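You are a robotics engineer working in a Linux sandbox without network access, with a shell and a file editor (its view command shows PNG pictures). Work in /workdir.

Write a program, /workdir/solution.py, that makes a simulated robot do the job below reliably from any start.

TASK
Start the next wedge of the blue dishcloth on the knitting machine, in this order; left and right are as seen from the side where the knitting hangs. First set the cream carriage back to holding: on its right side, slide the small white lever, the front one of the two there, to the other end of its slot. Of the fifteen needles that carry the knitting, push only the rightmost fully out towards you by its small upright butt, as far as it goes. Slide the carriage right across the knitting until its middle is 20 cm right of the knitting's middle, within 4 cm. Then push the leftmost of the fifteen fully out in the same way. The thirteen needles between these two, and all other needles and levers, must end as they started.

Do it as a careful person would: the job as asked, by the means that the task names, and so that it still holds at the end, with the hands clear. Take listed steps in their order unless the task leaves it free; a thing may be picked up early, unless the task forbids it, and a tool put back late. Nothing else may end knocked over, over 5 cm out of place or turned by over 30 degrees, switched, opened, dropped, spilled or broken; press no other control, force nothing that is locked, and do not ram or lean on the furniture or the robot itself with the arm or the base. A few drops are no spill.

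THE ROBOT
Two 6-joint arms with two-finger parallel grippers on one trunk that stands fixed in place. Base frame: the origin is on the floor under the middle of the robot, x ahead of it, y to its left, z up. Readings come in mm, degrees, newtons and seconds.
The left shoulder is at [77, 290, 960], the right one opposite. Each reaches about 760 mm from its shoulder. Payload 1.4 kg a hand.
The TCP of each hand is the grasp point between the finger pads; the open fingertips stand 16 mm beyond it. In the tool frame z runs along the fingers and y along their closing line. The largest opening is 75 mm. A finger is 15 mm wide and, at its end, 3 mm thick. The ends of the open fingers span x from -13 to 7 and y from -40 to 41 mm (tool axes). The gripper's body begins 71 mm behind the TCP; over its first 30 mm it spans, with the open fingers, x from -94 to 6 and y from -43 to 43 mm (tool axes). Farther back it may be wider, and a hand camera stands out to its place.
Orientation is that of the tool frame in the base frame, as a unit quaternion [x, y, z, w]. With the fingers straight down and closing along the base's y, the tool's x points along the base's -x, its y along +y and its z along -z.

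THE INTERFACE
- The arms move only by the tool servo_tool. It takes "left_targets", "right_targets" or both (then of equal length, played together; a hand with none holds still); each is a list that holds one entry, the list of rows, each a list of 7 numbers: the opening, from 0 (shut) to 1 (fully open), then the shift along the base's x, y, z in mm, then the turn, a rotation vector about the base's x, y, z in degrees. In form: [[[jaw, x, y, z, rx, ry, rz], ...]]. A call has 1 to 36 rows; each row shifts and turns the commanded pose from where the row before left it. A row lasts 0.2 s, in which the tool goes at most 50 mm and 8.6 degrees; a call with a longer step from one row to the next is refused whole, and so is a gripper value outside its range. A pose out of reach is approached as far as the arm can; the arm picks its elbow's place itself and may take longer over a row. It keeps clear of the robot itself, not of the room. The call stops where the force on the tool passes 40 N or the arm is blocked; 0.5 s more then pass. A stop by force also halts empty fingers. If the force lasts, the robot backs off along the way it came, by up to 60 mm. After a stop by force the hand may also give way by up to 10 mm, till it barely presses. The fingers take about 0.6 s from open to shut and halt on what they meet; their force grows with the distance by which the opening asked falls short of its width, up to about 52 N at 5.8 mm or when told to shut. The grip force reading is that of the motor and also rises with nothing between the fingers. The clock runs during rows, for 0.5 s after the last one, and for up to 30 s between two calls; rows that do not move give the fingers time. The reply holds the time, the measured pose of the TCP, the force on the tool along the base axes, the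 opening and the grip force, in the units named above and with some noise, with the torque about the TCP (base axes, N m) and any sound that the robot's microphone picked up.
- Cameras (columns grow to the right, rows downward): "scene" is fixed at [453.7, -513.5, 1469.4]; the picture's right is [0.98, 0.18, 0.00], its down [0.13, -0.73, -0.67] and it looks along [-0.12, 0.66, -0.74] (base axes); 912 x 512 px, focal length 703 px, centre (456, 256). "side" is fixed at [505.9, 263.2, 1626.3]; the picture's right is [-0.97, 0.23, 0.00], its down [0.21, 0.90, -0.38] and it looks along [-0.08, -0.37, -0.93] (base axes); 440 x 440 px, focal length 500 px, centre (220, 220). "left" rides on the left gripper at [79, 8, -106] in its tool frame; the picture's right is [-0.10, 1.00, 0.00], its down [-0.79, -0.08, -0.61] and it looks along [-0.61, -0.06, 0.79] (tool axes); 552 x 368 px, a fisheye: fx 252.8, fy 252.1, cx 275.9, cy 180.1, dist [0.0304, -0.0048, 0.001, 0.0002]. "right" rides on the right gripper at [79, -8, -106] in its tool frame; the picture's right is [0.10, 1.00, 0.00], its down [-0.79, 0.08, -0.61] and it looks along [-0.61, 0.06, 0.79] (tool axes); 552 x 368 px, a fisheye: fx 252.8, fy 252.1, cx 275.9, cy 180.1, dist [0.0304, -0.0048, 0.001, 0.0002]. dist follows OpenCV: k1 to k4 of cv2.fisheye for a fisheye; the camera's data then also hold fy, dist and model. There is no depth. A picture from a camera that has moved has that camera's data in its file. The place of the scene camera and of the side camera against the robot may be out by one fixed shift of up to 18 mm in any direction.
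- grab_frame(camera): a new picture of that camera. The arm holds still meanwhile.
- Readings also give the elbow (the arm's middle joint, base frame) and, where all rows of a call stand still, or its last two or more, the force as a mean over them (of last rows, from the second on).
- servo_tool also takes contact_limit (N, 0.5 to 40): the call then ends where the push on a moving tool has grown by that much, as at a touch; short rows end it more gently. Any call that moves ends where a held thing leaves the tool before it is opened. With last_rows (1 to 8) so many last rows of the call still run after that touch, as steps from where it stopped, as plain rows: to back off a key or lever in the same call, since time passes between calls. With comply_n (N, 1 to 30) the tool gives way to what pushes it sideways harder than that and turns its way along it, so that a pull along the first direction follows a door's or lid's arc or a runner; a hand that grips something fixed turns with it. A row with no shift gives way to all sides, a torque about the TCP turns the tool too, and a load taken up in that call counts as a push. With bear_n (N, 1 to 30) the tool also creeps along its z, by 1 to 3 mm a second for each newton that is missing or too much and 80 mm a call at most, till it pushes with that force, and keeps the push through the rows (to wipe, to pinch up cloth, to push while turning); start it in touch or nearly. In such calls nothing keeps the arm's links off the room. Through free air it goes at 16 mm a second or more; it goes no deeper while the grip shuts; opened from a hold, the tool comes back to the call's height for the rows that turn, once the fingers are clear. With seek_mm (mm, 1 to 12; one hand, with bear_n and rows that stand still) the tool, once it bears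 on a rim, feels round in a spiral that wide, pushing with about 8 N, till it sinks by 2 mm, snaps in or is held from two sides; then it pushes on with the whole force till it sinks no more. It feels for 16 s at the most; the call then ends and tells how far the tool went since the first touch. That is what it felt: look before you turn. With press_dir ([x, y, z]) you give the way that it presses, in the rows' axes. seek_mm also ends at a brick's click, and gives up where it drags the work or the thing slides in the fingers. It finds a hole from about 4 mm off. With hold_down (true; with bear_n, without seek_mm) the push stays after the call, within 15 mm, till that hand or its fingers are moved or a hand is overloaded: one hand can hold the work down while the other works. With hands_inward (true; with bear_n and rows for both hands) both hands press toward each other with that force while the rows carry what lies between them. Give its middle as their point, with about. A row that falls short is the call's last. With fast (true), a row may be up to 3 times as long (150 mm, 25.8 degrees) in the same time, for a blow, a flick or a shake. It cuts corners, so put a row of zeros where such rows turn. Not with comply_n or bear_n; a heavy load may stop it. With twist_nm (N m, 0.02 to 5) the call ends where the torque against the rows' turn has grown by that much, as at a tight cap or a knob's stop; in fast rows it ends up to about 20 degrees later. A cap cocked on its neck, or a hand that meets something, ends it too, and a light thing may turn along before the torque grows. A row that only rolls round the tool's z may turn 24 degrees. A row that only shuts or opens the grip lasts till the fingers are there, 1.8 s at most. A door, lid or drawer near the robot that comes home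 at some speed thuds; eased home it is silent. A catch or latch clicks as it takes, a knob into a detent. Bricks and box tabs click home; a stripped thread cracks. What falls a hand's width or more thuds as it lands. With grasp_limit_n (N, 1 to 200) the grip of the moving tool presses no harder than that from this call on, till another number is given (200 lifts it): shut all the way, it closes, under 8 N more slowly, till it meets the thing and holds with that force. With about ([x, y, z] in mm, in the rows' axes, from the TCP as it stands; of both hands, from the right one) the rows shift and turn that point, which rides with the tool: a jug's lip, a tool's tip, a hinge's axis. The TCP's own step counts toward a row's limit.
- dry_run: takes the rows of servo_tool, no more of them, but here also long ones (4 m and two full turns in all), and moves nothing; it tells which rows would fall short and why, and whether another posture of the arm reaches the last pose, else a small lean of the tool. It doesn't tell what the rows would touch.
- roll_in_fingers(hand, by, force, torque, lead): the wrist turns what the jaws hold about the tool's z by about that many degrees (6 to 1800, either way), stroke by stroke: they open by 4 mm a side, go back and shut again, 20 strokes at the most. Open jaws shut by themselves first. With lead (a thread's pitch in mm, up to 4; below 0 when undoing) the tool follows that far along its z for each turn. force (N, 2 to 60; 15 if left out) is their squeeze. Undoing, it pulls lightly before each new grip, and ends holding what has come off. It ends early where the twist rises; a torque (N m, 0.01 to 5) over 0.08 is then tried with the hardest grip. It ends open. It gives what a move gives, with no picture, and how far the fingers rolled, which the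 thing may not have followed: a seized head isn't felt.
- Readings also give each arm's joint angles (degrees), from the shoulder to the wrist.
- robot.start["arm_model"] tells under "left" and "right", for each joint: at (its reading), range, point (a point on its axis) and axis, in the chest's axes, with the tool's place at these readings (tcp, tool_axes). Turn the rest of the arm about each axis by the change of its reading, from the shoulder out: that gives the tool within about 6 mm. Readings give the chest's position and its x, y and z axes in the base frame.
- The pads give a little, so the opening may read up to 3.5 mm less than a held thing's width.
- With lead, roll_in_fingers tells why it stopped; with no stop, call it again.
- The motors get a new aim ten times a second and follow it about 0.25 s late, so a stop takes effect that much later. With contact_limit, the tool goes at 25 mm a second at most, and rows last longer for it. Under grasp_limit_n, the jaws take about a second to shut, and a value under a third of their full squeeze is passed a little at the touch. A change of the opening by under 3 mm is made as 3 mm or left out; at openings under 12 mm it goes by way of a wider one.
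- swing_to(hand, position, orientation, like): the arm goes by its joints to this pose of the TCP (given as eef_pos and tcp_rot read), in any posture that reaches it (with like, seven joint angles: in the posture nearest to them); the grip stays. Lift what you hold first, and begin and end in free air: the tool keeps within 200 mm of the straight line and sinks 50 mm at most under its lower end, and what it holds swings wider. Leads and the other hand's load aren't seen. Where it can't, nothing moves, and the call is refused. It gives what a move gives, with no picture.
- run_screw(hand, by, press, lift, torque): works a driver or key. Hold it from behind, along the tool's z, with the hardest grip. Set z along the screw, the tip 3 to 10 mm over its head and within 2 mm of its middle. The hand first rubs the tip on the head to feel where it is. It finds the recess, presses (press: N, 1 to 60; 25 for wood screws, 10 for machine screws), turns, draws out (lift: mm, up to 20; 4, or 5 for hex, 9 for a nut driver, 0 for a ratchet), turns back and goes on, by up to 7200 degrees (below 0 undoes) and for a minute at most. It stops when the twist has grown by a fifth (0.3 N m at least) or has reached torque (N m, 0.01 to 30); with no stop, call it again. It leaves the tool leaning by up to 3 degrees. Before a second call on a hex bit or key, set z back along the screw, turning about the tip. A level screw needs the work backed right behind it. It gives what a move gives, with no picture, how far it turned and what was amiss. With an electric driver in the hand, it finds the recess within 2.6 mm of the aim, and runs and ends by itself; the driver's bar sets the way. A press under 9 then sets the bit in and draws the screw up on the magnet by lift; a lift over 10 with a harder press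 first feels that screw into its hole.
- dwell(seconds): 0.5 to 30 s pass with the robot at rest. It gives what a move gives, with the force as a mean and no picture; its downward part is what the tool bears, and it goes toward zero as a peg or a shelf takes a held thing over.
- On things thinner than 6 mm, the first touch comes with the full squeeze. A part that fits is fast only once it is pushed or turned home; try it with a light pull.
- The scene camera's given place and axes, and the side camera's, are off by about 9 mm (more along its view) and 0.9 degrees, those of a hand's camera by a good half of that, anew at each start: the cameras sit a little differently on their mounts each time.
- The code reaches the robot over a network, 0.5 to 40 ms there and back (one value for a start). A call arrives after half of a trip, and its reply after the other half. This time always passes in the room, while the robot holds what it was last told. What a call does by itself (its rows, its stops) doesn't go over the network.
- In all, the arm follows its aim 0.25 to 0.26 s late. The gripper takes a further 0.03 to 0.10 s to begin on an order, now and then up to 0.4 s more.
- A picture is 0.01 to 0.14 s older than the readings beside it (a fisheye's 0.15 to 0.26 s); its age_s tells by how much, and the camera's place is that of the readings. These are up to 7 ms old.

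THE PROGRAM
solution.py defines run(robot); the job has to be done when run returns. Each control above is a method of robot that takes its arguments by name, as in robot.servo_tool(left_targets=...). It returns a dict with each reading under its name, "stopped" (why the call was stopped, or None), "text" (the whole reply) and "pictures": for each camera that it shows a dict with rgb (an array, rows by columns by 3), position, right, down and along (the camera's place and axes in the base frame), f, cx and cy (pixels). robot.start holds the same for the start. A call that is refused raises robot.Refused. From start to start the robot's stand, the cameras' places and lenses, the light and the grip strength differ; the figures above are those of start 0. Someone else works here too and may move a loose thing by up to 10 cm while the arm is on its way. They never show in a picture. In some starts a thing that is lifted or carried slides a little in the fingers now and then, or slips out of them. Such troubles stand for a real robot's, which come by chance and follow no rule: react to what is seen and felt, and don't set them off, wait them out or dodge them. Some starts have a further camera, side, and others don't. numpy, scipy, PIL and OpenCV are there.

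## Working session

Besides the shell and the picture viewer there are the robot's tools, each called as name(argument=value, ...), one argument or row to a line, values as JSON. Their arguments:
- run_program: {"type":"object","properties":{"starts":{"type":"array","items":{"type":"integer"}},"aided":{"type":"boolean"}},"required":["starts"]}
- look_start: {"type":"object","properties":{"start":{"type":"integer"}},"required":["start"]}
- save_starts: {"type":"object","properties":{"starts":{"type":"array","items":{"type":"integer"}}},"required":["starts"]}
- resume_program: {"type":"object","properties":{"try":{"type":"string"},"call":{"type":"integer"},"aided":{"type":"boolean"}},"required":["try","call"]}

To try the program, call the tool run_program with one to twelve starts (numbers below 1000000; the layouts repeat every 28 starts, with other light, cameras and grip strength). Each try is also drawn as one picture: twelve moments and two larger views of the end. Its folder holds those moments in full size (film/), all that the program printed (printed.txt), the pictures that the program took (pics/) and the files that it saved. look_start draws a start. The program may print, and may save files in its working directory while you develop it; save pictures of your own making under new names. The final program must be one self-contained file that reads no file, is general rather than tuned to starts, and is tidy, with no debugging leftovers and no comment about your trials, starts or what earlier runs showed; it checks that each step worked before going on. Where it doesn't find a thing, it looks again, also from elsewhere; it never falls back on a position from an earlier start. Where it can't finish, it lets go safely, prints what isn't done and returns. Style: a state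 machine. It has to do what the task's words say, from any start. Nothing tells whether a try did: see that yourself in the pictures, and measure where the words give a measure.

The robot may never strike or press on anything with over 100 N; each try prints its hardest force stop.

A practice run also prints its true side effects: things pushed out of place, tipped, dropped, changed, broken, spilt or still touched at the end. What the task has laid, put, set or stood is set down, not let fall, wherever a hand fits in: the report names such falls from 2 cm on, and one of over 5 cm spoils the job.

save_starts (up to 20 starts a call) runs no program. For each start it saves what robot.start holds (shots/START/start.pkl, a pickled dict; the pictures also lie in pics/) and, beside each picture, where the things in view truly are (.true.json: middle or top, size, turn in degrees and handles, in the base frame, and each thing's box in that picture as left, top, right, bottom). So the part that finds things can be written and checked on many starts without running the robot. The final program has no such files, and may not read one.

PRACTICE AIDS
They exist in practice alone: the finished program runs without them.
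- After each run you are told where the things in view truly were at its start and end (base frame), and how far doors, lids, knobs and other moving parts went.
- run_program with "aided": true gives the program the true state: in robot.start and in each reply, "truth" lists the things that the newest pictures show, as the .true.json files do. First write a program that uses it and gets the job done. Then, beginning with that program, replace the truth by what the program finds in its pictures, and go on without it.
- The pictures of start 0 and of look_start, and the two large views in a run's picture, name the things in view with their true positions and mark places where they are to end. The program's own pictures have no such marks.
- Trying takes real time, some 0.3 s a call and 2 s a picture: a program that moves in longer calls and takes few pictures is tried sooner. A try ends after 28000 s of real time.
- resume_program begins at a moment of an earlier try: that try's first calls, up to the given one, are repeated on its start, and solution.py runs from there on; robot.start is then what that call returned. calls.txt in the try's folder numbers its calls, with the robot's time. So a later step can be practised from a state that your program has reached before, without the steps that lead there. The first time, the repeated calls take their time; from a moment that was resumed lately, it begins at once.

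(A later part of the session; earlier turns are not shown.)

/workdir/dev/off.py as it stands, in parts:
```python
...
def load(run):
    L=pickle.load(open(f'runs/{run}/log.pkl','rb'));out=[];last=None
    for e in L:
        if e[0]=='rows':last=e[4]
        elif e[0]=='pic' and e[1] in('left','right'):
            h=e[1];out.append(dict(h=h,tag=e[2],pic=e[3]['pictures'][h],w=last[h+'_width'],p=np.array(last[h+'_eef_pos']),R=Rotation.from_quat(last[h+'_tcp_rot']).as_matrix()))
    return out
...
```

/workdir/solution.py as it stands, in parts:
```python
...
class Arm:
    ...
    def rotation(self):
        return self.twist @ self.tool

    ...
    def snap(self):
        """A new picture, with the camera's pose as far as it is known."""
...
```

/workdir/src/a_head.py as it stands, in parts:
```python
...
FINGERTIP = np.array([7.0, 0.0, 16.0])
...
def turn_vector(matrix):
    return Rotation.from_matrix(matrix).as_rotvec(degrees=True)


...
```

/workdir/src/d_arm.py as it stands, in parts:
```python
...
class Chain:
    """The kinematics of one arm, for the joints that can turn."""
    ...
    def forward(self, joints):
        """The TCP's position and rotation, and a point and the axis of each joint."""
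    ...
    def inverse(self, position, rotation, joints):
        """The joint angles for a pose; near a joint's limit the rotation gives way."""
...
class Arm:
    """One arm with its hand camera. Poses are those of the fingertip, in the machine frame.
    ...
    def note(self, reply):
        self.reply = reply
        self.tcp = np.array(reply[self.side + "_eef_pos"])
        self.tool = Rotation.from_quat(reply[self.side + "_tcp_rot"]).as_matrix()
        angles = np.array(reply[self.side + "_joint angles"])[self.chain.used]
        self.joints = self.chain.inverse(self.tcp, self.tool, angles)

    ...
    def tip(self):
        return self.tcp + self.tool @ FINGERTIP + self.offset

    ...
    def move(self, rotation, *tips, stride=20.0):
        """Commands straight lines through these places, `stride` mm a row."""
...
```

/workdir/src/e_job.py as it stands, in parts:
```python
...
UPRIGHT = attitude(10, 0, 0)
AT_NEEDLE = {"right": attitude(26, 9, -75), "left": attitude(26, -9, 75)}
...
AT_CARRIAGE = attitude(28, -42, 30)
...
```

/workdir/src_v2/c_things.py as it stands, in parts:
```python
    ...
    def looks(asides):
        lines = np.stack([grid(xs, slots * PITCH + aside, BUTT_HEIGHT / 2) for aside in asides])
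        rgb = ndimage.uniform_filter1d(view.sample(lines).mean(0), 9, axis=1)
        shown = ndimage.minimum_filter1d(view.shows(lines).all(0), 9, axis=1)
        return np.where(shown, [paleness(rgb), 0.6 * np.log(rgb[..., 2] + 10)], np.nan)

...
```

```bash
cd /workdir; tail -12 runs/024_start4004/log.txt | cut -c1-220; echo; tail -38 runs/024_start12012/log.txt | sed -E 's/sag \[[^]]*\]//;s/F \[[^]]*\]//'| cut -c1-170; echo; tail -18 runs/024_start5005/log.txt | head -6 | cut -c1-200; cat dev/lk.py
```

```text
#70 l to [-112. 347.3 29. ] miss [ 0.3 2.6 -0.7] sag [-0.5 -0.7 -0.4] F [ 3 4 -1]
#71 l to [-118. 327.3 17. ] miss [ 8.4 12.6 5.5] sag [-0.5 -0.7 -0.4] F [2 4 1]
#72 l to [-118. 228.6 17. ] miss [ 8.6 11.9 1.4] sag [-0.5 -0.7 -0.4] F [ 4 5 -1]
#73 l to [-118. 130. 17.] miss [15. 22.6 -0.1] sag [-0.5 -0.7 -0.4] F [-4 6 4]
#74 l to [-118. 31.4 17. ] miss [21.2 21.2 -0.7] sag [-0.5 -0.7 -0.4] F [-2 6 4]
#75 l to [-118. -67.3 17. ] miss [15.7 13.5 0.2] sag [-0.5 -0.7 -0.4] F [-4 6 2]
#76 l to [-102.3 -23.8 42. ] miss [ 1.2 0.3 -1.2] sag [-0.5 -0.7 -0.4] F [ 4 -3 -2]
#77 l to [-70. 11.2 65. ] miss [ 0.7 0.4 -1.5] sag [-0.5 -0.7 -0.4] F [-7 2 0] | look [-70.8 10.5 63. ] jump [-1.5 -1.1 -0.5]
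FIND_CARRIAGE -56.1 | look [-70.7 10.5 63. ] jump [0. 0. 0.] sight True 6.5
#80 l to [ 0. 61. 45.] miss [ -7. 3.7 -27.1] sag [-0.5 -0.7 -0.4] F [10 -4 -3] | look FAILED jump [0. 0. 0.] sight UNDECIDED 0.0
#81 l to [ 5. 41. 40.] miss [-12. 23.7 -22.1] sag [-0.5 -0.7 -0.4] F [10 -4 -3]
#81 l to [-7. 64.7 60. ] miss [ 0. 0. -42.1] sag [-0.5 -0.7 -0.4] F [10 -4 -3]

#76 l to [ 0. 61. 45.] miss [ 0. 1.1 -5.5]   | look [11.7 63.5 56.5] jump [11.7 1.4 17. ] sight True -6.5
BUTT_PLACES [0.1]
#78 l to [ 8.1 94.6 42. ] miss [ 1.1 -0. -0.9]  
#79 l to [ 8.1 89.6 24. ] miss [-1.9 1.4 -1.7]   | look [-0.5 89.1 5.2] jump [ -6.8 -1.9 -17. ] sight UNDECIDED 0.0
LANDED False left [-0.5 -1.9 5.2]
#81 l to [ 0.5 89.1 30.2] miss [ 1.4 0.1 -4.3]  
#82 l to [ 0. 61. 45.] miss [ 3. -3.3 -0.5]   | look [ 0.8 57.1 42.6] jump [-2.3 -0.6 -1.8] sight True 6.5
BUTT_PLACES [0.1]
#84 l to [ 8.1 94.6 42. ] miss [ 1.4 0.3 -2.3]  
#85 l to [ 8.1 89.6 24. ] miss [ 0.1 -1.4 -1.5]   | look [10.1 88.6 24.3] jump [1.8 0.4 1.8]
#87 l to [ 8.1 94.6 35. ] miss [-2.5 -1.1 -8.1]  
#88 l to [ 8.1 89.6 17. ] miss [-2.4 1.7 -4.2]   | look [ 5.3 91.5 12.5] jump [-0.3 0.2 -0.3]
#90 l to [ 8.1 94.6 23. ] miss [ 1.6 -1.7 -1.2]  
#91 l to [ 8.1 89.6 5. ] miss [ 2.2 -1.1 4.3]   | look [10.7 88.6 9.3] jump [0.4 0.1 0. ]
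#93 l to [ 8.1 94.6 23. ] miss [-3.3 -0.4 -8. ]  
#94 l to [ 8.1 89.6 5. ] miss [-1.3 0.7 0.2]   | look [ 6.6 90. 5.2] jump [-0.3 -0.3 -0. ]
LANDED True left [ 6.6 -1. 5.2]
#96 l to [-59.5 85.6 0. ] miss [15.3 4.6 5.7]  
#97 l to [-43.2 90.2 30.7] miss [ 3.5 1.2 -0.6]  
#98 l to [ 0. 61. 45.] miss [ 0.7 -0.4 -11. ]   | look [11.4 62.2 54.5] jump [10.7 1.6 20.5] sight True -6.5
BUTT_PLACES [-47.6]
#100 l to [ 0. 61. 45.] miss [-0.4 -1.3 -6.8]   | look [-11.2 57.8 15.6] jump [-10.8 -1.9 -22.6] sight True 6.5
BUTT_PLACES [-47.4 0.1 0.1 0.1 0.1 0.1 0.4 0.1 0.1 0.1 0.1 nan nan nan -47.6]
#102 l to [ 5. 41. 40.] miss [ -9. 4.6 -28.6]   | look [13.6 43.7 50.4] jump [17.7 -1.8 39. ] sight True -6.5
BUTT_PLACES [-47.4 0.4 0.4 0.1 0.1 0.1 0.4 0.1 0.1 0.1 0.4 nan -0.1 0.1 -47.4]
#103 l to [-25. 101. 45.] miss [ 38.6 -63.8 5.4]  
#104 l to [13.6 37.2 60. ] miss [0.9 0.8 1.3]  
#105 l to [ 0. 61. 45.] miss [ 15.8 -10.8 33.5]   | look FAILED jump [0. 0. 0.] sight UNDECIDED 0.0
#107 l to [ 5. 41. 40.] miss [ -8.2 10.1 -19.9]   | look [-7.7 54. 4.6] jump [ -4.6 2.9 -15.4] sight UNDECIDED 0.0
#109 l to [-25. 101. 45.] miss [ 18.7 -11. 36.9]   | look FAILED jump [0. 0. 0.] sight UNDECIDED 0.0
#111 l to [-5. 79. 55.] miss [-1.7 2.2 -6.1]   | look [-19.2 79.8 27. ] jump [-12.6 -1.4 -21.9] sight True 6.5
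BUTT_PLACES [ nan 0.4 0.4 0.4 0.4 0.4 0.4 0.4 0.4 0.4 1.8 1.6 nan 0.4 -47.4]
#113 l to [-15. 111. 35.] miss [ 0.9 1. -1.1]   | look [-14.9 110. 34.4] jump [-0.8 -2. 0.5]
BUTT_PLACES [ nan nan nan 0.1 0.4 0.4 0.4 0.4 0.4 0.4 1.8 1.6 0.4 0.1 -47.4]
#115 l to [-14.9 110. 60. ] miss [ 1. 0.8 -3.1]  
#116 l to [ 0. 61. 45.] miss [ 1.1 -2. 5.2]   | look [ 2.5 60.4 52.7] jump [1.4 1.4 2.4]
BUTT_PLACES [-47.4 0.4 0.6 0.4 0.4 0.4 0.1 0.4 0.1 0.4 1.8 1.6 0.1 0.4 -47.4]
#118 l to [-220. 170.4 130. ] miss [ 3.8 -0.2 3.2]  

#54 l to [-110. 493.8 100. ] miss [-0.7 0.4 -2.6] sag [0. 0. 0.] F [-4 -4 0] | look FAILED jump [0. 0. 0.]
#56 l to [-110.7 494.2 97.4] miss [ 0.1 0.2 -1.5] sag [0. 0. 0.] F [-3 -3 0]
#57 l to [-190. 448.8 150. ] miss [-0. 1.1 -2.1] sag [0. 0. 0.] F [3 3 0]
#58 l to [-110. 438.8 100. ] miss [ 1.6 -0.6 1.2] sag [0. 0. 0.] F [-5 -3 0] | look FAILED jump [0. 0. 0.]
#60 l to [-110. 403.8 100. ] miss [ 0.3 -1.3 0.4] sag [0. 0. 0.] F [ 4 3 -1] | look FAILED jump [0. 0. 0.]
#62 l to [-110. 493.8 100. ] miss [-0.3 4. -1.9] sag [0. 0. 0.] F [-4 -5 -1] | look FAILED jump [0. 0. 0.]
import sys,pickle
for f in 'a_head','b_vision','c_things': exec(open(f'src/{f}.py').read())
import glob
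run=glob.glob(f'runs/{sys.argv[1]}*')[0];L=pickle.load(open(run+'/looks.pkl','rb'))
half=int(sys.argv[2]);cols=int(sys.argv[3]);ims=[]
for c in map(int,sys.argv[4:]):
    e=[e for e in L if e['call']>=c][0]
    v=View(e['pic'],e['axes'],e['position']);u=v.project(e['tip']).round().astype(int)
    S=max(1,200//half)
    im=np.pad(e['pic']['rgb'],((300,300),(300,300),(0,0)))[300+u[1]-half:300+u[1]+half,300+u[0]-half:300+u[0]+half]
    im=cv2.resize(im,None,fx=S,fy=S,interpolation=cv2.INTER_CUBIC)[...,::-1].copy()
    def mark(p,col):
        q=((v.project(p)-u+half+.5)*S-.5).round().astype(int);cv2.circle(im,tuple(int(a) for a in q),2,col,-1)
    mark(e['tip'],(0,0,255))
    for k in(0,14): mark([0,k*6.5,7.4],(0,255,0))
    cv2.putText(im,f"{e['call']} {e['tip'].round(1)}",(5,16),0,.5,(0,255,255),1);ims.append(im)
while len(ims)%cols: ims.append(np.zeros_like(ims[0]))
cv2.imwrite('view/lk.png',np.vstack([np.hstack(ims[i:i+cols]) for i in range(0,len(ims),cols)]))
```

```bash
cd /workdir; ls runs/024_start4004 runs/024_start4004/pics | head -20; tail -5 runs/024_start4004/calls.txt | cut -c1-400; python - <<'E'
import pickle,numpy as np
for f in 'a_head','b_vision','c_things','d_arm','e_job': exec(open(f'src/{f}.py').read())
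np.set_printoptions(precision=1,suppress=True,linewidth=200)
st=pickle.load(open('shots/0/start.pkl','rb'))
ch=Chain(st,'left');print(ch.limits.T)
org=np.array([620,-46.75,795.])
for name,o in (('far',org),('near',org-[50,0,0])):
  j=np.array(st['left_joint angles'])[ch.used]
  R=AT_CARRIAGE
  for p in ([-190,450,150],[-110,300,100],[-100,100,60],[-70,11,65]): j=ch.inverse(o+p-R@FINGERTIP,R,j)
  print(name,j)
  R=AT_NEEDLE['left']
  for p in ([0,61,45],[5,41,40],[-25,101,45],[-5,79,55],[-15,111,35],[8,94,42],[8,90,5],[-59,86,0]):
    for _ in range(3): j=ch.inverse(o+p-R@FINGERTIP,R,j)
    t,T,_,_=ch.forward(j);print(p,j,'pos err',t+R@FINGERTIP-o-p,'rot err',turn_vector(T@R.T))
E
```

```text
runs/024_start4004:
calls.txt
film
film.png
log.txt
looks.pkl
pics
printed.txt
solution.py

runs/024_start4004/pics:
000_left.json
000_left.png
000_right.json
000_right.png
000_scene.json
000_scene.png
000_side.json
000_side.png
004_right.json
77 125.1 s servo_tool
78 125.2 s grab_frame
79 125.4 s grab_frame
80 128.6 s servo_tool
81 128.6 s grab_frame
[[-148.  -88.    2.  -88.    2. -118.]
 [ 173.  118.  175.   88.  178.  118.]]
far [23.7 45.3 85.9  3.4 69.4 73.4]
[0, 61, 45] [23.2 60.5 48.7 43.4 92.5 99.7] pos err [ 0. -0.  0.] rot err [-0. -0.  0.]
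[5, 41, 40] [ 24.9  66.2  38.8  47.7  93.3 101.2] pos err [-0.  0. -0.] rot err [-0. -0.  0.]
[-25, 101, 45] [20.1 49.2 70.  33.4 91.  96.9] pos err [ 0.  0. -0.] rot err [-0. -0.  0.]
[-5, 79, 55] [21.6 56.1 54.8 41.7 91.7 98.2] pos err [-0. -0. -0.] rot err [-0. -0.  0.]
[-15, 111, 35] [18.6 51.4 68.2 32.9 90.4 95.6] pos err [-0. -0. -0.] rot err [-0. -0.  0.]
[8, 94, 42] [19.5 59.  52.4 41.2 90.8 96.4] pos err [-0.  0. -0.] rot err [-0. -0.  0.]
[8, 90, 5] [19.9 61.7 55.7 35.2 91.  96.8] pos err [-0.  0. -0.] rot err [-0. -0.  0.]
[-59, 86, 0] [23.2 47.3 84.4 21.  92.5 99.7] pos err [ 0. -0. -0.] rot err [-0. -0.  0.]
near [ 26.4  36.6 101.5  -4.3  71.3  75.4]
[0, 61, 45] [ 25.5  47.3  73.3  32.2  93.5 101.7] pos err [0. 0. 0.] rot err [-0. -0.  0.]
[5, 41, 40] [ 27.3  51.1  67.7  34.2  94.4 103.3] pos err [-0.  0.  0.] rot err [-0. -0.  0.]
[-25, 101, 45] [22.2 38.7 88.6 25.4 92.  98.8] pos err [-0. -0.  0.] rot err [-0. -0.  0.]
[-5, 79, 55] [ 23.8  43.7  77.3  31.6  92.8 100.2] pos err [ 0.  0. -0.] rot err [-0. -0.  0.]
[-15, 111, 35] [20.6 40.7 87.5 24.4 91.3 97.4] pos err [-0. -0.  0.] rot err [-0. -0.  0.]
[8, 94, 42] [21.5 46.1 76.2 30.3 91.7 98.2] pos err [-0.  0.  0.] rot err [-0. -0.  0.]
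[8, 90, 5] [22.  49.8 78.5 24.3 91.9 98.6] pos err [ 0. -0.  0.] rot err [-0. -0.  0.]
[-59, 86, 0] [ 25.8  38.8 100.1  13.9  93.7 102. ] pos err [-0. -0. -0.] rot err [-0. -0.  0.]
```

View /workdir/runs/024_start4004/film.png

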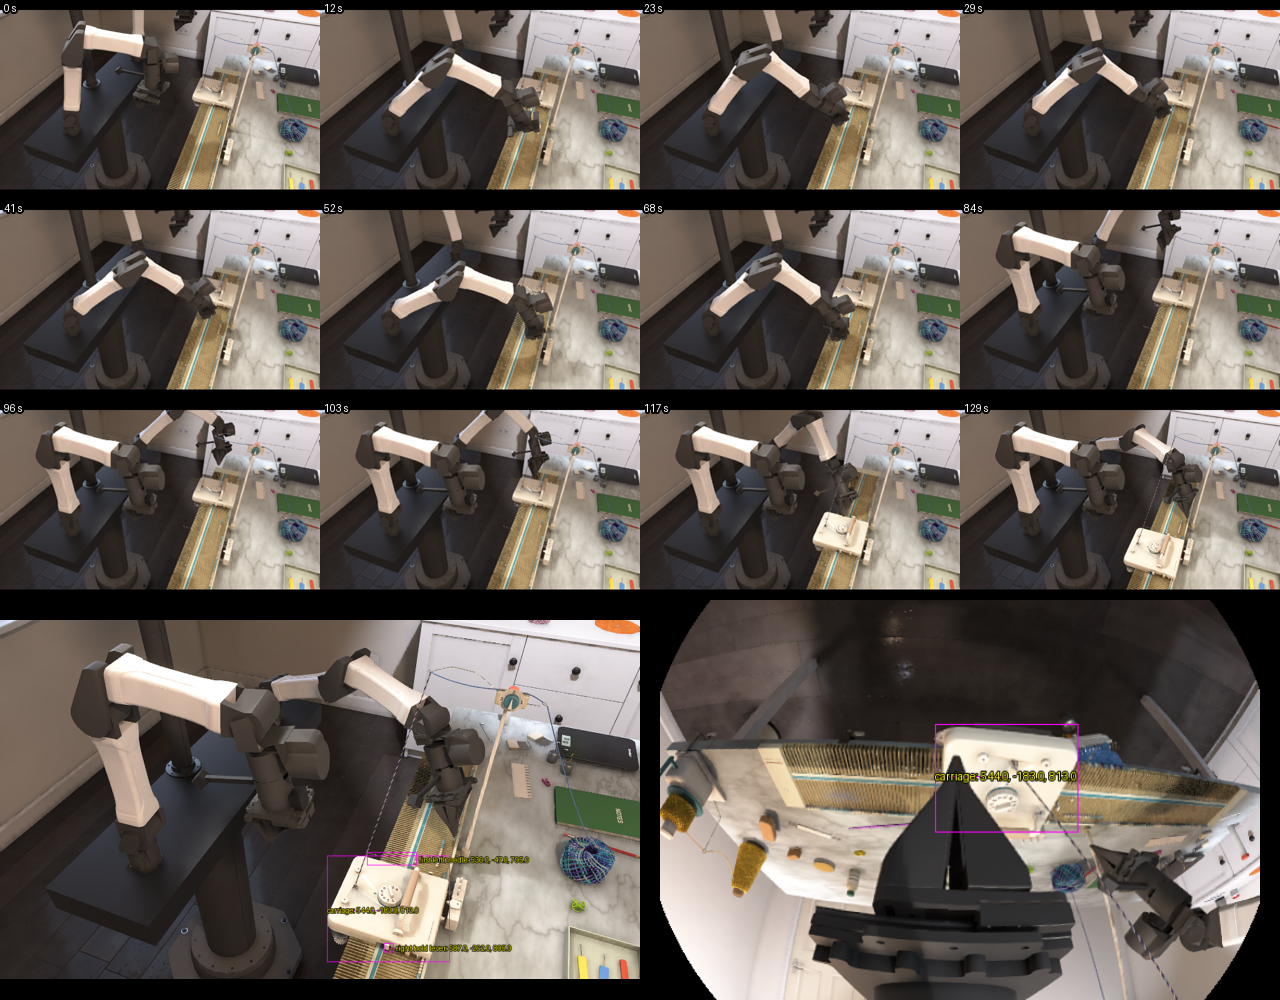

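```bash
cd /workdir; cat runs/024_start4004/pics/081_left.json 2>/dev/null | head -c 900; echo; python - <<'E'
import pickle,numpy as np
for f in 'a_head','b_vision','c_things','d_arm','e_job': exec(open(f'src/{f}.py').read())
np.set_printoptions(precision=1,suppress=True,linewidth=200)
for r in '024_start12012','024_start4004','024_start8008':
  L=pickle.load(open(f'runs/{r}/looks.pkl','rb'));print(r)
  for e in L:
    if e['side']=='left' and e['call']>72:
        p=e['pic'];A=np.array([p['right'],p['down'],p['along']])
        print(e['call'],e['ok'],'tip',e['tip'],'cam fit',e['position'],'fit-read',e['position']-p['position']+[620,-46.75,795],'rot',turn_vector(e['axes'].T@A),'att',turn_vector(e['rot']@AT_NEEDLE['left'].T))
E
python dev/lk.py 024_start12012 184 4 77 80 83 99 101 103 106 108
```

```text
024_start12012
74 True tip [-70.7   9.7  61.9] cam fit [-189.5   44.2  149.2] fit-read [-14.6  -0.8  15.5] rot [-1.1 -2.1 -0.2] att [-12.8 -19.  -35.2]
75 True tip [-70.7  16.2  61.9] cam fit [-189.5   50.7  149.2] fit-read [-14.6   5.8  15.5] rot [-1.1 -2.1 -0.2] att [-12.8 -19.  -35.2]
77 True tip [11.7 57.  56.5] cam fit [-68.8   6.  174.2] fit-read [-5.  -1.3 35.4] rot [-2.4 -4.3  0.1] att [-0.8 -1.6 -0.1]
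80 True tip [-0.5 89.1  5.2] cam fit [-72.8  33.8 126.3] fit-read [-8.  -5.  19.9] rot [-1.4 -2.4  0.1] att [ 1.2  2.3 -0. ]
83 True tip [ 0.8 63.6 42.6] cam fit [-75.6  10.5 162.2] fit-read [-9.7  1.2 18.5] rot [-1.4 -2.   0.1] att [ 0.2  0.4 -0.1]
86 True tip [10.1 88.6 24.3] cam fit [-67.5  35.4 143. ] fit-read [-8.6  1.7 19.5] rot [-1.4 -2.3  0.1] att [ 0.3 -0.2 -0. ]
89 True tip [ 5.3 91.5 12.5] cam fit [-69.6  37.9 132.7] fit-read [-8.3  1.6 19.5] rot [-1.4 -2.1  0.2] att [ 0.5  1.1 -0.2]
92 True tip [10.7 88.6  9.3] cam fit [-66.   35.8 128.7] fit-read [-8.1  1.9 19.8] rot [-1.4 -2.1  0.1] att [ 0.1  0.2 -0.1]
95 True tip [ 6.6 90.   5.2] cam fit [-69.   36.7 125.2] fit-read [-8.3  1.6 19.9] rot [-1.4 -2.1  0.2] att [ 0.4  0.8 -0.2]
99 True tip [11.4 55.7 54.5] cam fit [-68.8   4.4 172.3] fit-read [-2.6 -1.  37.5] rot [-2.5 -4.7  0.2] att [-0.6 -1.5 -0.1]
101 True tip [-11.2  64.3  15.6] cam fit [-81.3   9.2 138.1] fit-read [-7.5  1.1 17.7] rot [-1.5 -2.   0.3] att [ 1.3  3.4 -0.3]
103 True tip [13.6 37.2 50.4] cam fit [-68.3 -12.7 167.6] fit-read [-0.5 -2.1 52. ] rot [-3.8 -6.8  0.1] att [-1.2 -2.2 -0.3]
106 False tip [15.8 50.2 78.5] cam fit [-70.8   3.5 193.6] fit-read [-0.8 -1.7 51.7] rot [-3.8 -6.9 -0. ] att [-2.5 -4.4 -0.6]
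108 True tip [-7.7 54.   4.6] cam fit [-73.7  -4.8 127.6] fit-read [ 0.4 -1.8 39.8] rot [-2.8 -4.7  0.3] att [2.5 5.  0.6]
110 False tip [-6.3 90.  81.9] cam fit [-95.5  43.7 195.3] fit-read [-1.1 -0.9 37.6] rot [-2.8 -4.7  0.1] att [-2.9 -5.8 -0.4]
112 True tip [-19.2  86.3  27. ] cam fit [-88.3  29.6 149.3] fit-read [-7.5  0.8 19.3] rot [-1.5 -2.2  0.2] att [ 2.   3.8 -0.1]
114 True tip [-14.9 110.   34.4] cam fit [-91.3  57.2 154. ] fit-read [-9.1 -1.1 19.4] rot [-1.3 -2.2 -0. ] att [ 0.3  0.5 -0.5]
117 True tip [ 2.5 60.4 52.7] cam fit [-75.6   8.3 171.5] fit-read [-8.4  1.2 21.6] rot [-1.7 -2.5  0.1] att [-0.3 -0.5 -0. ]
024_start4004
78 True tip [-70.8  10.5  63. ] cam fit [-183.    46.9  141.6] fit-read [-9.9 -1.8  4.6] rot [-1.  -2.  -0.1] att [-13.1 -18.6 -35.5]
79 True tip [-70.7  17.   63. ] cam fit [-182.9   53.5  141.7] fit-read [-9.8  4.7  4.7] rot [-1.  -2.  -0.1] att [-13.1 -18.6 -35.5]
81 False tip [-7.  64.7 17.9] cam fit [-77.4  14.9 130.5] fit-read [-12.7   6.1   9.3] rot [-1.5 -2.2  0.3] att [ 1.4  3.3 -0.3]
024_start8008
74 True tip [-70.1  11.7  63.9] cam fit [-177.    33.8  148.1] fit-read [-3.9 -3.7 11. ] rot [-1.  -1.9 -0.7] att [-12.9 -18.8 -35.4]
75 True tip [-70.1  11.7  63.9] cam fit [-177.1   33.9  148. ] fit-read [-4.  -3.7 10.9] rot [-1.  -1.9 -0.7] att [-12.9 -18.8 -35.4]
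77 True tip [-57.6  32.1  67.6] cam fit [-165.5   50.8  151.4] fit-read [-3.9 -4.  10.5] rot [-1.  -2.  -0.7] att [-11.  -18.8 -35.1]
78 True tip [-57.5  25.6  67.7] cam fit [-165.4   44.3  151.4] fit-read [ -3.8 -10.4  10.5] rot [-1.  -2.  -0.7] att [-11.  -18.8 -35.1]
80 True tip [10.9 59.8 47.5] cam fit [-53.4   4.4 156.2] fit-read [ 7.7 -4.7 17.3] rot [-2.3 -3.5 -0.2] att [-0.2 -0.9  0.3]
83 True tip [ 5.3 94.9 11.4] cam fit [-54.   37.5 121.8] fit-read [ 6.  -3.5  7.4] rot [-1.6 -2.2 -0.2] att [ 1.   1.9 -0. ]
86 True tip [ 8.5 89.5 19.7] cam fit [-53.6  33.8 129.4] fit-read [ 6.  -3.5  7.8] rot [-1.6 -2.2 -0.2] att [ 0.1  0.5 -0. ]
89 True tip [ 8.9 89.5  5.5] cam fit [-53.5  34.  115.3] fit-read [ 6.2 -3.4  8.3] rot [-1.6 -2.  -0.2] att [ 0.   0.4 -0.1]
93 True tip [12.8 54.8 57.4] cam fit [-53.6   1.2 165.7] fit-read [12.1 -6.3 27.5] rot [-2.9 -4.9 -0.1] att [-1.  -1.8 -0.1]
95 True tip [-13.3  64.9  12.8] cam fit [-68.8   6.3 124.6] fit-read [ 6.4 -4.6  6.4] rot [-1.6 -1.9 -0.1] att [ 1.7  4.  -0.2]
97 True tip [12.5 39.5 52.6] cam fit [-53.2 -15.  160.9] fit-read [13.7 -7.3 30.6] rot [-3.1 -4.8 -0.3] att [-0.4 -1.4 -0.1]
```

View /workdir/view/lk.png

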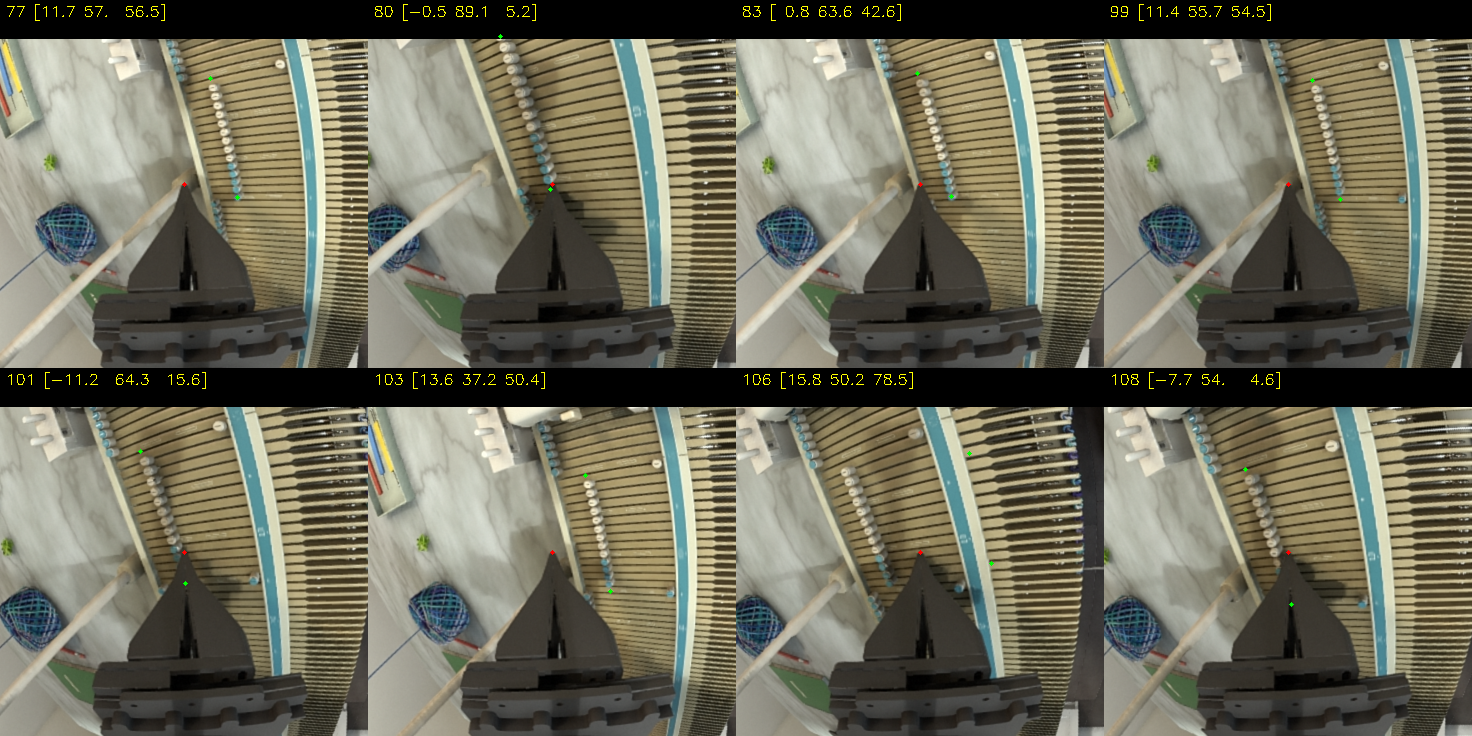

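```bash
cd /workdir; cat src/a_head.py src/b_vision.py src/c_things.py src/d_arm.py src/e_job.py > solution.py; cat >> solution.py <<'E'

import time
np.set_printoptions(precision=1, suppress=True, linewidth=220)
def run(robot):
    l,r=Arm(robot,'left'),Arm(robot,'right')
    l.offset=-np.array([620,-46.75,795.])
    r.move(UPRIGHT,[330,-280,990]);l.jaw=0.0
    l.move(AT_CARRIAGE,[-190,120,150],[-70,11,75])
    def series(name,rot,p,stride=20.):
        l.move(rot,p,stride=stride);t0=l.reply['time_s'];out=[(0,l.tip[2]-p[2])]
        for k in range(9):
            if k>5: time.sleep(.4)
            rep=robot.grab_frame(camera='left')
            if 'left_eef_pos' in rep: l.note(rep)
            out.append((round(rep.get('time_s',0)-t0,2),l.tip[2]-p[2]))
        print(name,p,'elbow',l.joints[2].round(),' '.join(f'{t:.1f}:{z:.1f}' for t,z in out))
    R=AT_NEEDLE['left']
    series('a',R,[0,61,55])
    series('b',R,[5,41,50])
    series('c',R,[-25,101,55])
    series('d',R,[0,61,55])
    series('e',R,[-25,101,55],8)
    series('f',R,[5,41,50],8)
    l.move(R,[-200,150,150])
E
```

```text
(no output)
```

run_program(
  starts=[4004],
)

```text
start 4004: the program ran to its end; ended at 33 s after 63 calls; force stops 0; side effects: none; picture: runs/025_start4004/film.png
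truly, at the start (base frame, mm): right hold lever middle [574.0, 147.0, 805.0], slid to 13.0 (shut 0.0, open 13.0); carriage middle [544.0, 226.0, 813.0], slid to -276.0 (shut -440.0, open 440.0); fifteenth left needle middle [583.0, 44.0, 795.0], slid to 22.5 (shut 0.0, open 70.0); knitting middle [507.0, -2.0, 756.0], its own corners [[499.0, 25.0, 718.0], [508.0, -53.0, 745.0], [508.0, -50.0, 781.0], [508.0, 46.0, 781.0]], 20% lying open; cast-on comb middle [506.0, -30.0, 720.0], turned -90.0 degrees; fifth left needle middle [583.0, -21.0, 795.0], slid to 22.2 (shut 0.0, open 70.0); ninth left needle middle [583.0, 5.0, 795.0], slid to 22.2 (shut 0.0, open 70.0); thirteenth left needle middle [583.0, 31.0, 795.0], slid to 22.2 (shut 0.0, open 70.0); fourteenth left needle middle [583.0, 38.0, 795.0], slid to 22.2 (shut 0.0, open 70.0); comb's hanging weight middle [508.0, -35.0, 668.0], turned -99.0 degrees; units knob middle [676.0, -113.0, 820.0], turned to 324.0 degrees (shut 0.0, open 360.0); tens knob middle [676.0, -97.0, 820.0], turned to 72.0 degrees (shut 0.0, open 360.0); counter trip lever middle [676.0, -141.0, 813.0], turned to 0.0 degrees (shut 0.0, open 62.0); hundreds knob middle [676.0, -80.0, 820.0], turned to 0.0 degrees (shut 0.0, open 360.0); twenty-fourth left needle middle [606.0, 103.0, 795.0], slid to 0.0 (shut 0.0, open 70.0); twenty-fifth left needle middle [606.0, 109.0, 795.0], slid to 0.0 (shut 0.0, open 70.0)
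truly, at the end (base frame, mm): right hold lever middle [574.0, 147.0, 805.0], slid to 13.0 (shut 0.0, open 13.0); first left needle middle [583.0, -47.0, 795.0], slid to 22.2 (shut 0.0, open 70.0); carriage middle [544.0, 226.0, 813.0], slid to -276.0 (shut -440.0, open 440.0); fifteenth left needle middle [583.0, 44.0, 795.0], slid to 22.5 (shut 0.0, open 70.0); stitch dial middle [551.0, 226.0, 834.0], turned to 120.0 degrees (shut 0.0, open 240.0); carriage handle middle [587.0, 226.0, 861.0], turned to 0.0 degrees (shut 0.0, open 80.0); fourteenth left needle middle [583.0, 38.0, 795.0], slid to 22.2 (shut 0.0, open 70.0); right slip lever middle [613.0, 127.0, 816.0], slid to 0.0 (shut 0.0, open 13.0); thirteenth left needle middle [583.0, 31.0, 795.0], slid to 22.2 (shut 0.0, open 70.0); knitting middle [507.0, -2.0, 756.0], its own corners [[499.0, 25.0, 718.0], [508.0, -53.0, 745.0], [508.0, -50.0, 781.0], [508.0, 46.0, 781.0]], 20% lying open; twelfth left needle middle [583.0, 25.0, 795.0], slid to 22.2 (shut 0.0, open 70.0); eleventh left needle middle [583.0, 18.0, 795.0], slid to 22.2 (shut 0.0, open 70.0); twenty-fifth left needle middle [606.0, 109.0, 795.0], slid to 0.0 (shut 0.0, open 70.0); twenty-fourth left needle middle [606.0, 103.0, 795.0], slid to 0.0 (shut 0.0, open 70.0); twenty-sixth left needle middle [606.0, 116.0, 795.0], slid to 0.0 (shut 0.0, open 70.0); twenty-seventh left needle middle [606.0, 122.0, 795.0], slid to 0.0 (shut 0.0, open 70.0)
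truly, parts that move: right hold lever slides from 0 (shut) to 13 (open) mm: 13 at the start, 13 to 13 on the way, 13 at the end; carriage slides from -440 (shut) to 440 (open) mm: -276 at the start, -276 to -276 on the way, -276 at the end; fifteenth left needle slides from 0 (shut) to 70 (open) mm: 22.5 at the start, 22.5 to 22.5 on the way, 22.5 at the end; fifth left needle slides from 0 (shut) to 70 (open) mm: 22.2 at the start, 22.2 to 22.2 on the way, 22.2 at the end; ninth left needle slides from 0 (shut) to 70 (open) mm: 22.2 at the start, 22.2 to 22.2 on the way, 22.2 at the end; thirteenth left needle slides from 0 (shut) to 70 (open) mm: 22.2 at the start, 22.2 to 22.2 on the way, 22.2 at the end; fourteenth left needle slides from 0 (shut) to 70 (open) mm: 22.2 at the start, 22.2 to 22.2 on the way, 22.2 at the end; units knob turns from 0 (shut) to 360 (open) degrees: 324 at the start, 324 to 324 on the way, 324 at the end
a [0, 61, 55] elbow 48.0 0.0:-0.9 -12.6:-0.9 -12.6:-0.9 -12.6:-0.9 -12.6:-0.9 -12.6:-0.9 -12.6:-0.9 -12.6:-0.9 -12.6:-0.9 -12.6:-0.9
b [5, 41, 50] elbow 35.0 0.0:1.4 -15.2:1.4 -15.2:1.4 -15.2:1.4 -15.2:1.4 -15.2:1.4 -15.2:1.4 -15.2:1.4 -15.2:1.4 -15.2:1.4
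c [-25, 101, 55] elbow 70.0 0.0:-8.6 -18.3:-8.6 -18.3:-8.6 -18.3:-8.6 -18.3:-8.6 -18.3:-8.6 -18.3:-8.6 -18.3:-8.6 -18.3:-8.6 -18.3:-8.6
d [0, 61, 55] elbow 47.0 0.0:-2.9 -21.1:-2.9 -21.1:-2.9 -21.1:-2.9 -21.1:-2.9 -21.1:-2.9 -21.1:-2.9 -21.1:-2.9 -21.1:-2.9 -21.1:-2.9
e [-25, 101, 55] elbow 69.0 0.0:-3.4 -24.5:-3.4 -24.5:-3.4 -24.5:-3.4 -24.5:-3.4 -24.5:-3.4 -24.5:-3.4 -24.5:-3.4 -24.5:-3.4 -24.5:-3.4
f [5, 41, 50] elbow 36.0 0.0:0.9 -28.6:0.9 -28.6:0.9 -28.6:0.9 -28.6:0.9 -28.6:0.9 -28.6:0.9 -28.6:0.9 -28.6:0.9 -28.6:0.9
```

```bash
cd /workdir; python - <<'E'
s=open('solution.py').read()
a=s.index("    def series");b=s.index("    R=AT_NEEDLE['left']\n    series")
s=s[:a]+'''    l.snap()
    def series(name,rot,p,stride=20.):
        l.move(rot,p,stride=stride);t0=l.reply['time_s']
        z0=(l.tip+l.rotation@l.mount[1]-l.offset)[2];m=l.tip[2]-p[2];out=[]
        for k in range(10):
            time.sleep(.08)
            out.append(robot.grab_frame(camera='left')['pictures']['left']['position'][2]-z0+m)
        e=l.joints[2].round()
        l.note(robot.dwell(seconds=1))
        print(name,p,'elbow',e,'miss',round(m,1),np.array(out),'T',round(l.reply['time_s']-t0-1,2),'end',(l.tip-p))
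'''+s[b:]
open('solution.py','w').write(s)
E
```

```text
(no output)
```

run_program(
  starts=[4004],
)

```text
start 4004: the program ran to its end; ended at 40 s after 76 calls; force stops 0; side effects: none; picture: runs/026_start4004/film.png
truly, at the start (base frame, mm): right hold lever middle [574.0, 147.0, 805.0], slid to 13.0 (shut 0.0, open 13.0); carriage middle [544.0, 226.0, 813.0], slid to -276.0 (shut -440.0, open 440.0); fifteenth left needle middle [583.0, 44.0, 795.0], slid to 22.5 (shut 0.0, open 70.0); knitting middle [507.0, -2.0, 756.0], its own corners [[499.0, 25.0, 718.0], [508.0, -53.0, 745.0], [508.0, -50.0, 781.0], [508.0, 46.0, 781.0]], 20% lying open; cast-on comb middle [506.0, -30.0, 720.0], turned -90.0 degrees; fifth left needle middle [583.0, -21.0, 795.0], slid to 22.2 (shut 0.0, open 70.0); ninth left needle middle [583.0, 5.0, 795.0], slid to 22.2 (shut 0.0, open 70.0); thirteenth left needle middle [583.0, 31.0, 795.0], slid to 22.2 (shut 0.0, open 70.0); fourteenth left needle middle [583.0, 38.0, 795.0], slid to 22.2 (shut 0.0, open 70.0); comb's hanging weight middle [508.0, -35.0, 668.0], turned -99.0 degrees; units knob middle [676.0, -113.0, 820.0], turned to 324.0 degrees (shut 0.0, open 360.0); tens knob middle [676.0, -97.0, 820.0], turned to 72.0 degrees (shut 0.0, open 360.0); counter trip lever middle [676.0, -141.0, 813.0], turned to 0.0 degrees (shut 0.0, open 62.0); hundreds knob middle [676.0, -80.0, 820.0], turned to 0.0 degrees (shut 0.0, open 360.0); twenty-fourth left needle middle [606.0, 103.0, 795.0], slid to 0.0 (shut 0.0, open 70.0); twenty-fifth left needle middle [606.0, 109.0, 795.0], slid to 0.0 (shut 0.0, open 70.0)
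truly, at the end (base frame, mm): right hold lever middle [574.0, 147.0, 805.0], slid to 13.0 (shut 0.0, open 13.0); first left needle middle [583.0, -47.0, 795.0], slid to 22.2 (shut 0.0, open 70.0); carriage middle [544.0, 226.0, 813.0], slid to -276.0 (shut -440.0, open 440.0); fifteenth left needle middle [583.0, 44.0, 795.0], slid to 22.5 (shut 0.0, open 70.0); stitch dial middle [551.0, 226.0, 834.0], turned to 120.0 degrees (shut 0.0, open 240.0); carriage handle middle [587.0, 226.0, 861.0], turned to 0.0 degrees (shut 0.0, open 80.0); right slip lever middle [613.0, 127.0, 816.0], slid to 0.0 (shut 0.0, open 13.0); fourteenth left needle middle [583.0, 38.0, 795.0], slid to 22.2 (shut 0.0, open 70.0); thirteenth left needle middle [583.0, 31.0, 795.0], slid to 22.2 (shut 0.0, open 70.0); knitting middle [507.0, -2.0, 756.0], its own corners [[499.0, 25.0, 718.0], [508.0, -53.0, 745.0], [508.0, -50.0, 781.0], [508.0, 46.0, 781.0]], 20% lying open; twelfth left needle middle [583.0, 25.0, 795.0], slid to 22.2 (shut 0.0, open 70.0); eleventh left needle middle [583.0, 18.0, 795.0], slid to 22.2 (shut 0.0, open 70.0); twenty-fifth left needle middle [606.0, 109.0, 795.0], slid to 0.0 (shut 0.0, open 70.0); twenty-fourth left needle middle [606.0, 103.0, 795.0], slid to 0.0 (shut 0.0, open 70.0); twenty-sixth left needle middle [606.0, 116.0, 795.0], slid to 0.0 (shut 0.0, open 70.0); twenty-seventh left needle middle [606.0, 122.0, 795.0], slid to 0.0 (shut 0.0, open 70.0)
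truly, parts that move: right hold lever slides from 0 (shut) to 13 (open) mm: 13 at the start, 13 to 13 on the way, 13 at the end; carriage slides from -440 (shut) to 440 (open) mm: -276 at the start, -276 to -276 on the way, -276 at the end; fifteenth left needle slides from 0 (shut) to 70 (open) mm: 22.5 at the start, 22.5 to 22.5 on the way, 22.5 at the end; fifth left needle slides from 0 (shut) to 70 (open) mm: 22.2 at the start, 22.2 to 22.2 on the way, 22.2 at the end; ninth left needle slides from 0 (shut) to 70 (open) mm: 22.2 at the start, 22.2 to 22.2 on the way, 22.2 at the end; thirteenth left needle slides from 0 (shut) to 70 (open) mm: 22.2 at the start, 22.2 to 22.2 on the way, 22.2 at the end; fourteenth left needle slides from 0 (shut) to 70 (open) mm: 22.2 at the start, 22.2 to 22.2 on the way, 22.2 at the end; units knob turns from 0 (shut) to 360 (open) degrees: 324 at the start, 324 to 324 on the way, 324 at the end
a [0, 61, 55] elbow 48.0 miss -2.2 [-2.6 -2.6 -2.6 -2.6 -2.6 -2.6 -2.6 -2.6 -2.6 -2.6] T 1.4 end [-1.   0.8 -2.1]
b [5, 41, 50] elbow 36.0 miss 2.7 [2.4 2.3 2.2 2.2 2.1 2.1 2.1 2.1 2.1 2.1] T 1.4 end [0.6 0.1 2.3]
c [-25, 101, 55] elbow 70.0 miss -7.2 [-7.2 -7.2 -7.2 -7.2 -7.2 -7.2 -7.2 -7.1 -7.1 -7.1] T 1.4 end [-4.3  1.9 -6.9]
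d [0, 61, 55] elbow 47.0 miss -3.0 [-3.3 -3.3 -3.3 -3.3 -3.3 -3.3 -3.3 -3.3 -3.3 -3.3] T 1.4 end [-1.7  0.5 -2.9]
e [-25, 101, 55] elbow 69.0 miss -4.0 [-4.3 -4.3 -4.3 -4.3 -4.3 -4.3 -4.3 -4.2 -4.2 -4.2] T 1.4 end [-0.8  0.2 -3.9]
f [5, 41, 50] elbow 35.0 miss 2.9 [2.7 2.7 2.7 2.7 2.7 2.7 2.7 2.6 2.6 2.6] T 1.4 end [ 1.  -0.8  2.6]
```

```bash
cd /workdir; cat > solution.py <<'E'
import time,numpy as np
np.set_printoptions(precision=1, suppress=True, linewidth=220)
def run(robot):
    s=robot.start
    print(s['time_s'],s['left_eef_pos'],s['left_joint angles'],s['left_wrist_force'],s.get('stopped'));print(s['text'][:600])
    out=[]
    for k in range(16):
        p=robot.grab_frame(camera='left')['pictures']['left'];out.append(p['position'])
    print(np.array(out).T)
    for k in range(3):
        s=robot.dwell(seconds=.5);print(s['time_s'],s['left_eef_pos'],s['left_joint angles'],s['left_wrist_force'])
E
```

```text
(no output)
```

resume_program(
  try="024_start4004",
  call=80,
)

```text
start 4004: the program ran to its end; ended at 132 s after 19 calls; force stops 0; side effects: none; picture: runs/027_start4004/film.png
truly, at the start (base frame, mm): right hold lever middle [574.0, 147.0, 805.0], slid to 13.0 (shut 0.0, open 13.0); carriage middle [544.0, 226.0, 813.0], slid to -276.0 (shut -440.0, open 440.0); fifteenth left needle middle [583.0, 44.0, 795.0], slid to 22.5 (shut 0.0, open 70.0); knitting middle [507.0, -2.0, 756.0], its own corners [[499.0, 25.0, 718.0], [508.0, -53.0, 745.0], [508.0, -50.0, 781.0], [508.0, 46.0, 781.0]], 20% lying open; cast-on comb middle [506.0, -30.0, 720.0], turned -90.0 degrees; fifth left needle middle [583.0, -21.0, 795.0], slid to 22.2 (shut 0.0, open 70.0); ninth left needle middle [583.0, 5.0, 795.0],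 slid to 22.2 (shut 0.0, open 70.0); thirteenth left needle middle [583.0, 31.0, 795.0], slid to 22.2 (shut 0.0, open 70.0); fourteenth left needle middle [583.0, 38.0, 795.0], slid to 22.2 (shut 0.0, open 70.0); comb's hanging weight middle [508.0, -35.0, 668.0], turned -99.0 degrees; units knob middle [676.0, -113.0, 820.0], turned to 324.0 degrees (shut 0.0, open 360.0); tens knob middle [676.0, -97.0, 820.0], turned to 72.0 degrees (shut 0.0, open 360.0); counter trip lever middle [676.0, -141.0, 813.0], turned to 0.0 degrees (shut 0.0, open 62.0); hundreds knob middle [676.0, -80.0, 820.0], turned to 0.0 degrees (shut 0.0, open 360.0); twenty-fourth left needle middle [606.0, 103.0, 795.0], slid to 0.0 (shut 0.0, open 70.0); twenty-fifth left needle middle [606.0, 109.0, 795.0], slid to 0.0 (shut 0.0, open 70.0)
truly, at the end (base frame, mm): right hold lever middle [587.0, -262.0, 805.0], slid to 0.0 (shut 0.0, open 13.0); first left needle middle [536.0, -47.0, 795.0], slid to 69.5 (shut 0.0, open 70.0); carriage middle [544.0, -183.0, 813.0], slid to 133.4 (shut -440.0, open 440.0); fifteenth left needle middle [583.0, 44.0, 795.0], slid to 22.1 (shut 0.0, open 70.0); sixteenth left needle middle [606.0, 51.0, 795.0], slid to 0.0 (shut 0.0, open 70.0); twelfth left needle middle [583.0, 25.0, 795.0], slid to 22.2 (shut 0.0, open 70.0); thirteenth left needle middle [583.0, 31.0, 795.0], slid to 22.2 (shut 0.0, open 70.0); eleventh left needle middle [583.0, 18.0, 795.0], slid to 22.2 (shut 0.0, open 70.0); seventeenth left needle middle [606.0, 57.0, 795.0], slid to 0.0 (shut 0.0, open 70.0); fourteenth left needle middle [583.0, 38.0, 795.0], slid to 22.2 (shut 0.0, open 70.0); tenth left needle middle [583.0, 12.0, 795.0], slid to 22.1 (shut 0.0, open 70.0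); ninth left needle middle [583.0, 5.0, 795.0], slid to 22.1 (shut 0.0, open 70.0); eighteenth left needle middle [606.0, 64.0, 795.0], slid to 0.0 (shut 0.0, open 70.0); eighth left needle middle [583.0, -1.0, 795.0], slid to 22.1 (shut 0.0, open 70.0); nineteenth left needle middle [606.0, 70.0, 795.0], slid to 0.0 (shut 0.0, open 70.0); seventh left needle middle [583.0, -8.0, 795.0], slid to 22.1 (shut 0.0, open 70.0)
truly, parts that move: right hold lever slides from 0 (shut) to 13 (open) mm: 13 at the start, -0 to 13 on the way, 0 at the end; carriage slides from -440 (shut) to 440 (open) mm: -276 at the start, -276.2 to 133.4 on the way, 133.4 at the end; fifteenth left needle slides from 0 (shut) to 70 (open) mm: 22.5 at the start, 22.1 to 42.4 on the way, 22.1 at the end; fifth left needle slides from 0 (shut) to 70 (open) mm: 22.2 at the start, 16.8 to 22.2 on the way, 22.2 at the end; ninth left needle slides from 0 (shut) to 70 (open) mm: 22.2 at the start, 22.1 to 26.1 on the way, 22.1 at the end; thirteenth left needle slides from 0 (shut) to 70 (open) mm: 22.2 at the start, 22.2 to 43.9 on the way, 22.2 at the end; fourteenth left needle slides from 0 (shut) to 70 (open) mm: 22.2 at the start, 22.2 to 43.8 on the way, 22.2 at the end; units knob turns from 0 (shut) to 360 (open) degrees: 324 at the start, 324 to 360.5 on the way, 360.5 at the end
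128.6 [618.6, 25.7, 818.2] [22.7, 76.5, 0.0, 22.8, 59.7, 92.0, 98.9] [10.9, -3.2, -1.9] None
time_s: 128.6
left_eef_pos: [618.6, 25.7, 818.2]
left_tcp_rot: [-0.61, 0.771, -0.151, 0.103]
left_wrist_force: [10.9, -3.2, -1.9]
left_mean force: [-0.13, 0.75, 0.08]
left_wrist_torque: [-0.02, 0.09, -0.06]
left_width: 0.0
left_grip_force: 39.9
left_joint angles: [22.7, 76.5, 0.0, 22.8, 59.7, 92.0, 98.9]
left_elbow: [315.0, 192.9, 1022.0]
right_eef_pos: [338.0, -273.9, 1006.8]
right_tcp_rot: [-0.006, 0.995, 0.012, 0.099]
right_wrist_force: [0.5, 1.0, -1.7]
right_mean force: [0.44, 0.44, -0.84]
right_wrist_torque: [0.04, -0.04, 0.03]
right_width: 0.0
right_grip_force: 37.8
right_joint angles: [
[[555.6 555.4 555.4 555.2 555.1 555.1 555.  555.  555.  555.1 555.1 555.1 555.3 555.2 555.3 556. ]
 [-38.1 -37.9 -37.9 -37.8 -37.8 -37.8 -37.7 -37.7 -37.9 -37.8 -37.8 -37.8 -38.2 -38.1 -38.1 -38.4]
 [916.8 915.6 915.1 914.2 913.8 913.4 913.4 913.7 913.8 914.4 914.7 915.1 916.  916.9 917.3 917.7]]
129.8 [623.0, 23.8, 825.5] [22.7, 76.0, 0.0, 22.7, 58.9, 92.0, 98.9] [9.8, -3.6, -1.9]
130.8 [621.7, 24.3, 822.7] [22.7, 76.0, 0.0, 23.1, 58.9, 92.0, 98.9] [8.8, -4.0, -1.9]
131.8 [621.6, 24.3, 822.7] [22.7, 76.0, 0.0, 23.1, 58.9, 92.0, 98.9] [10.0, -3.1, -1.2]
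```

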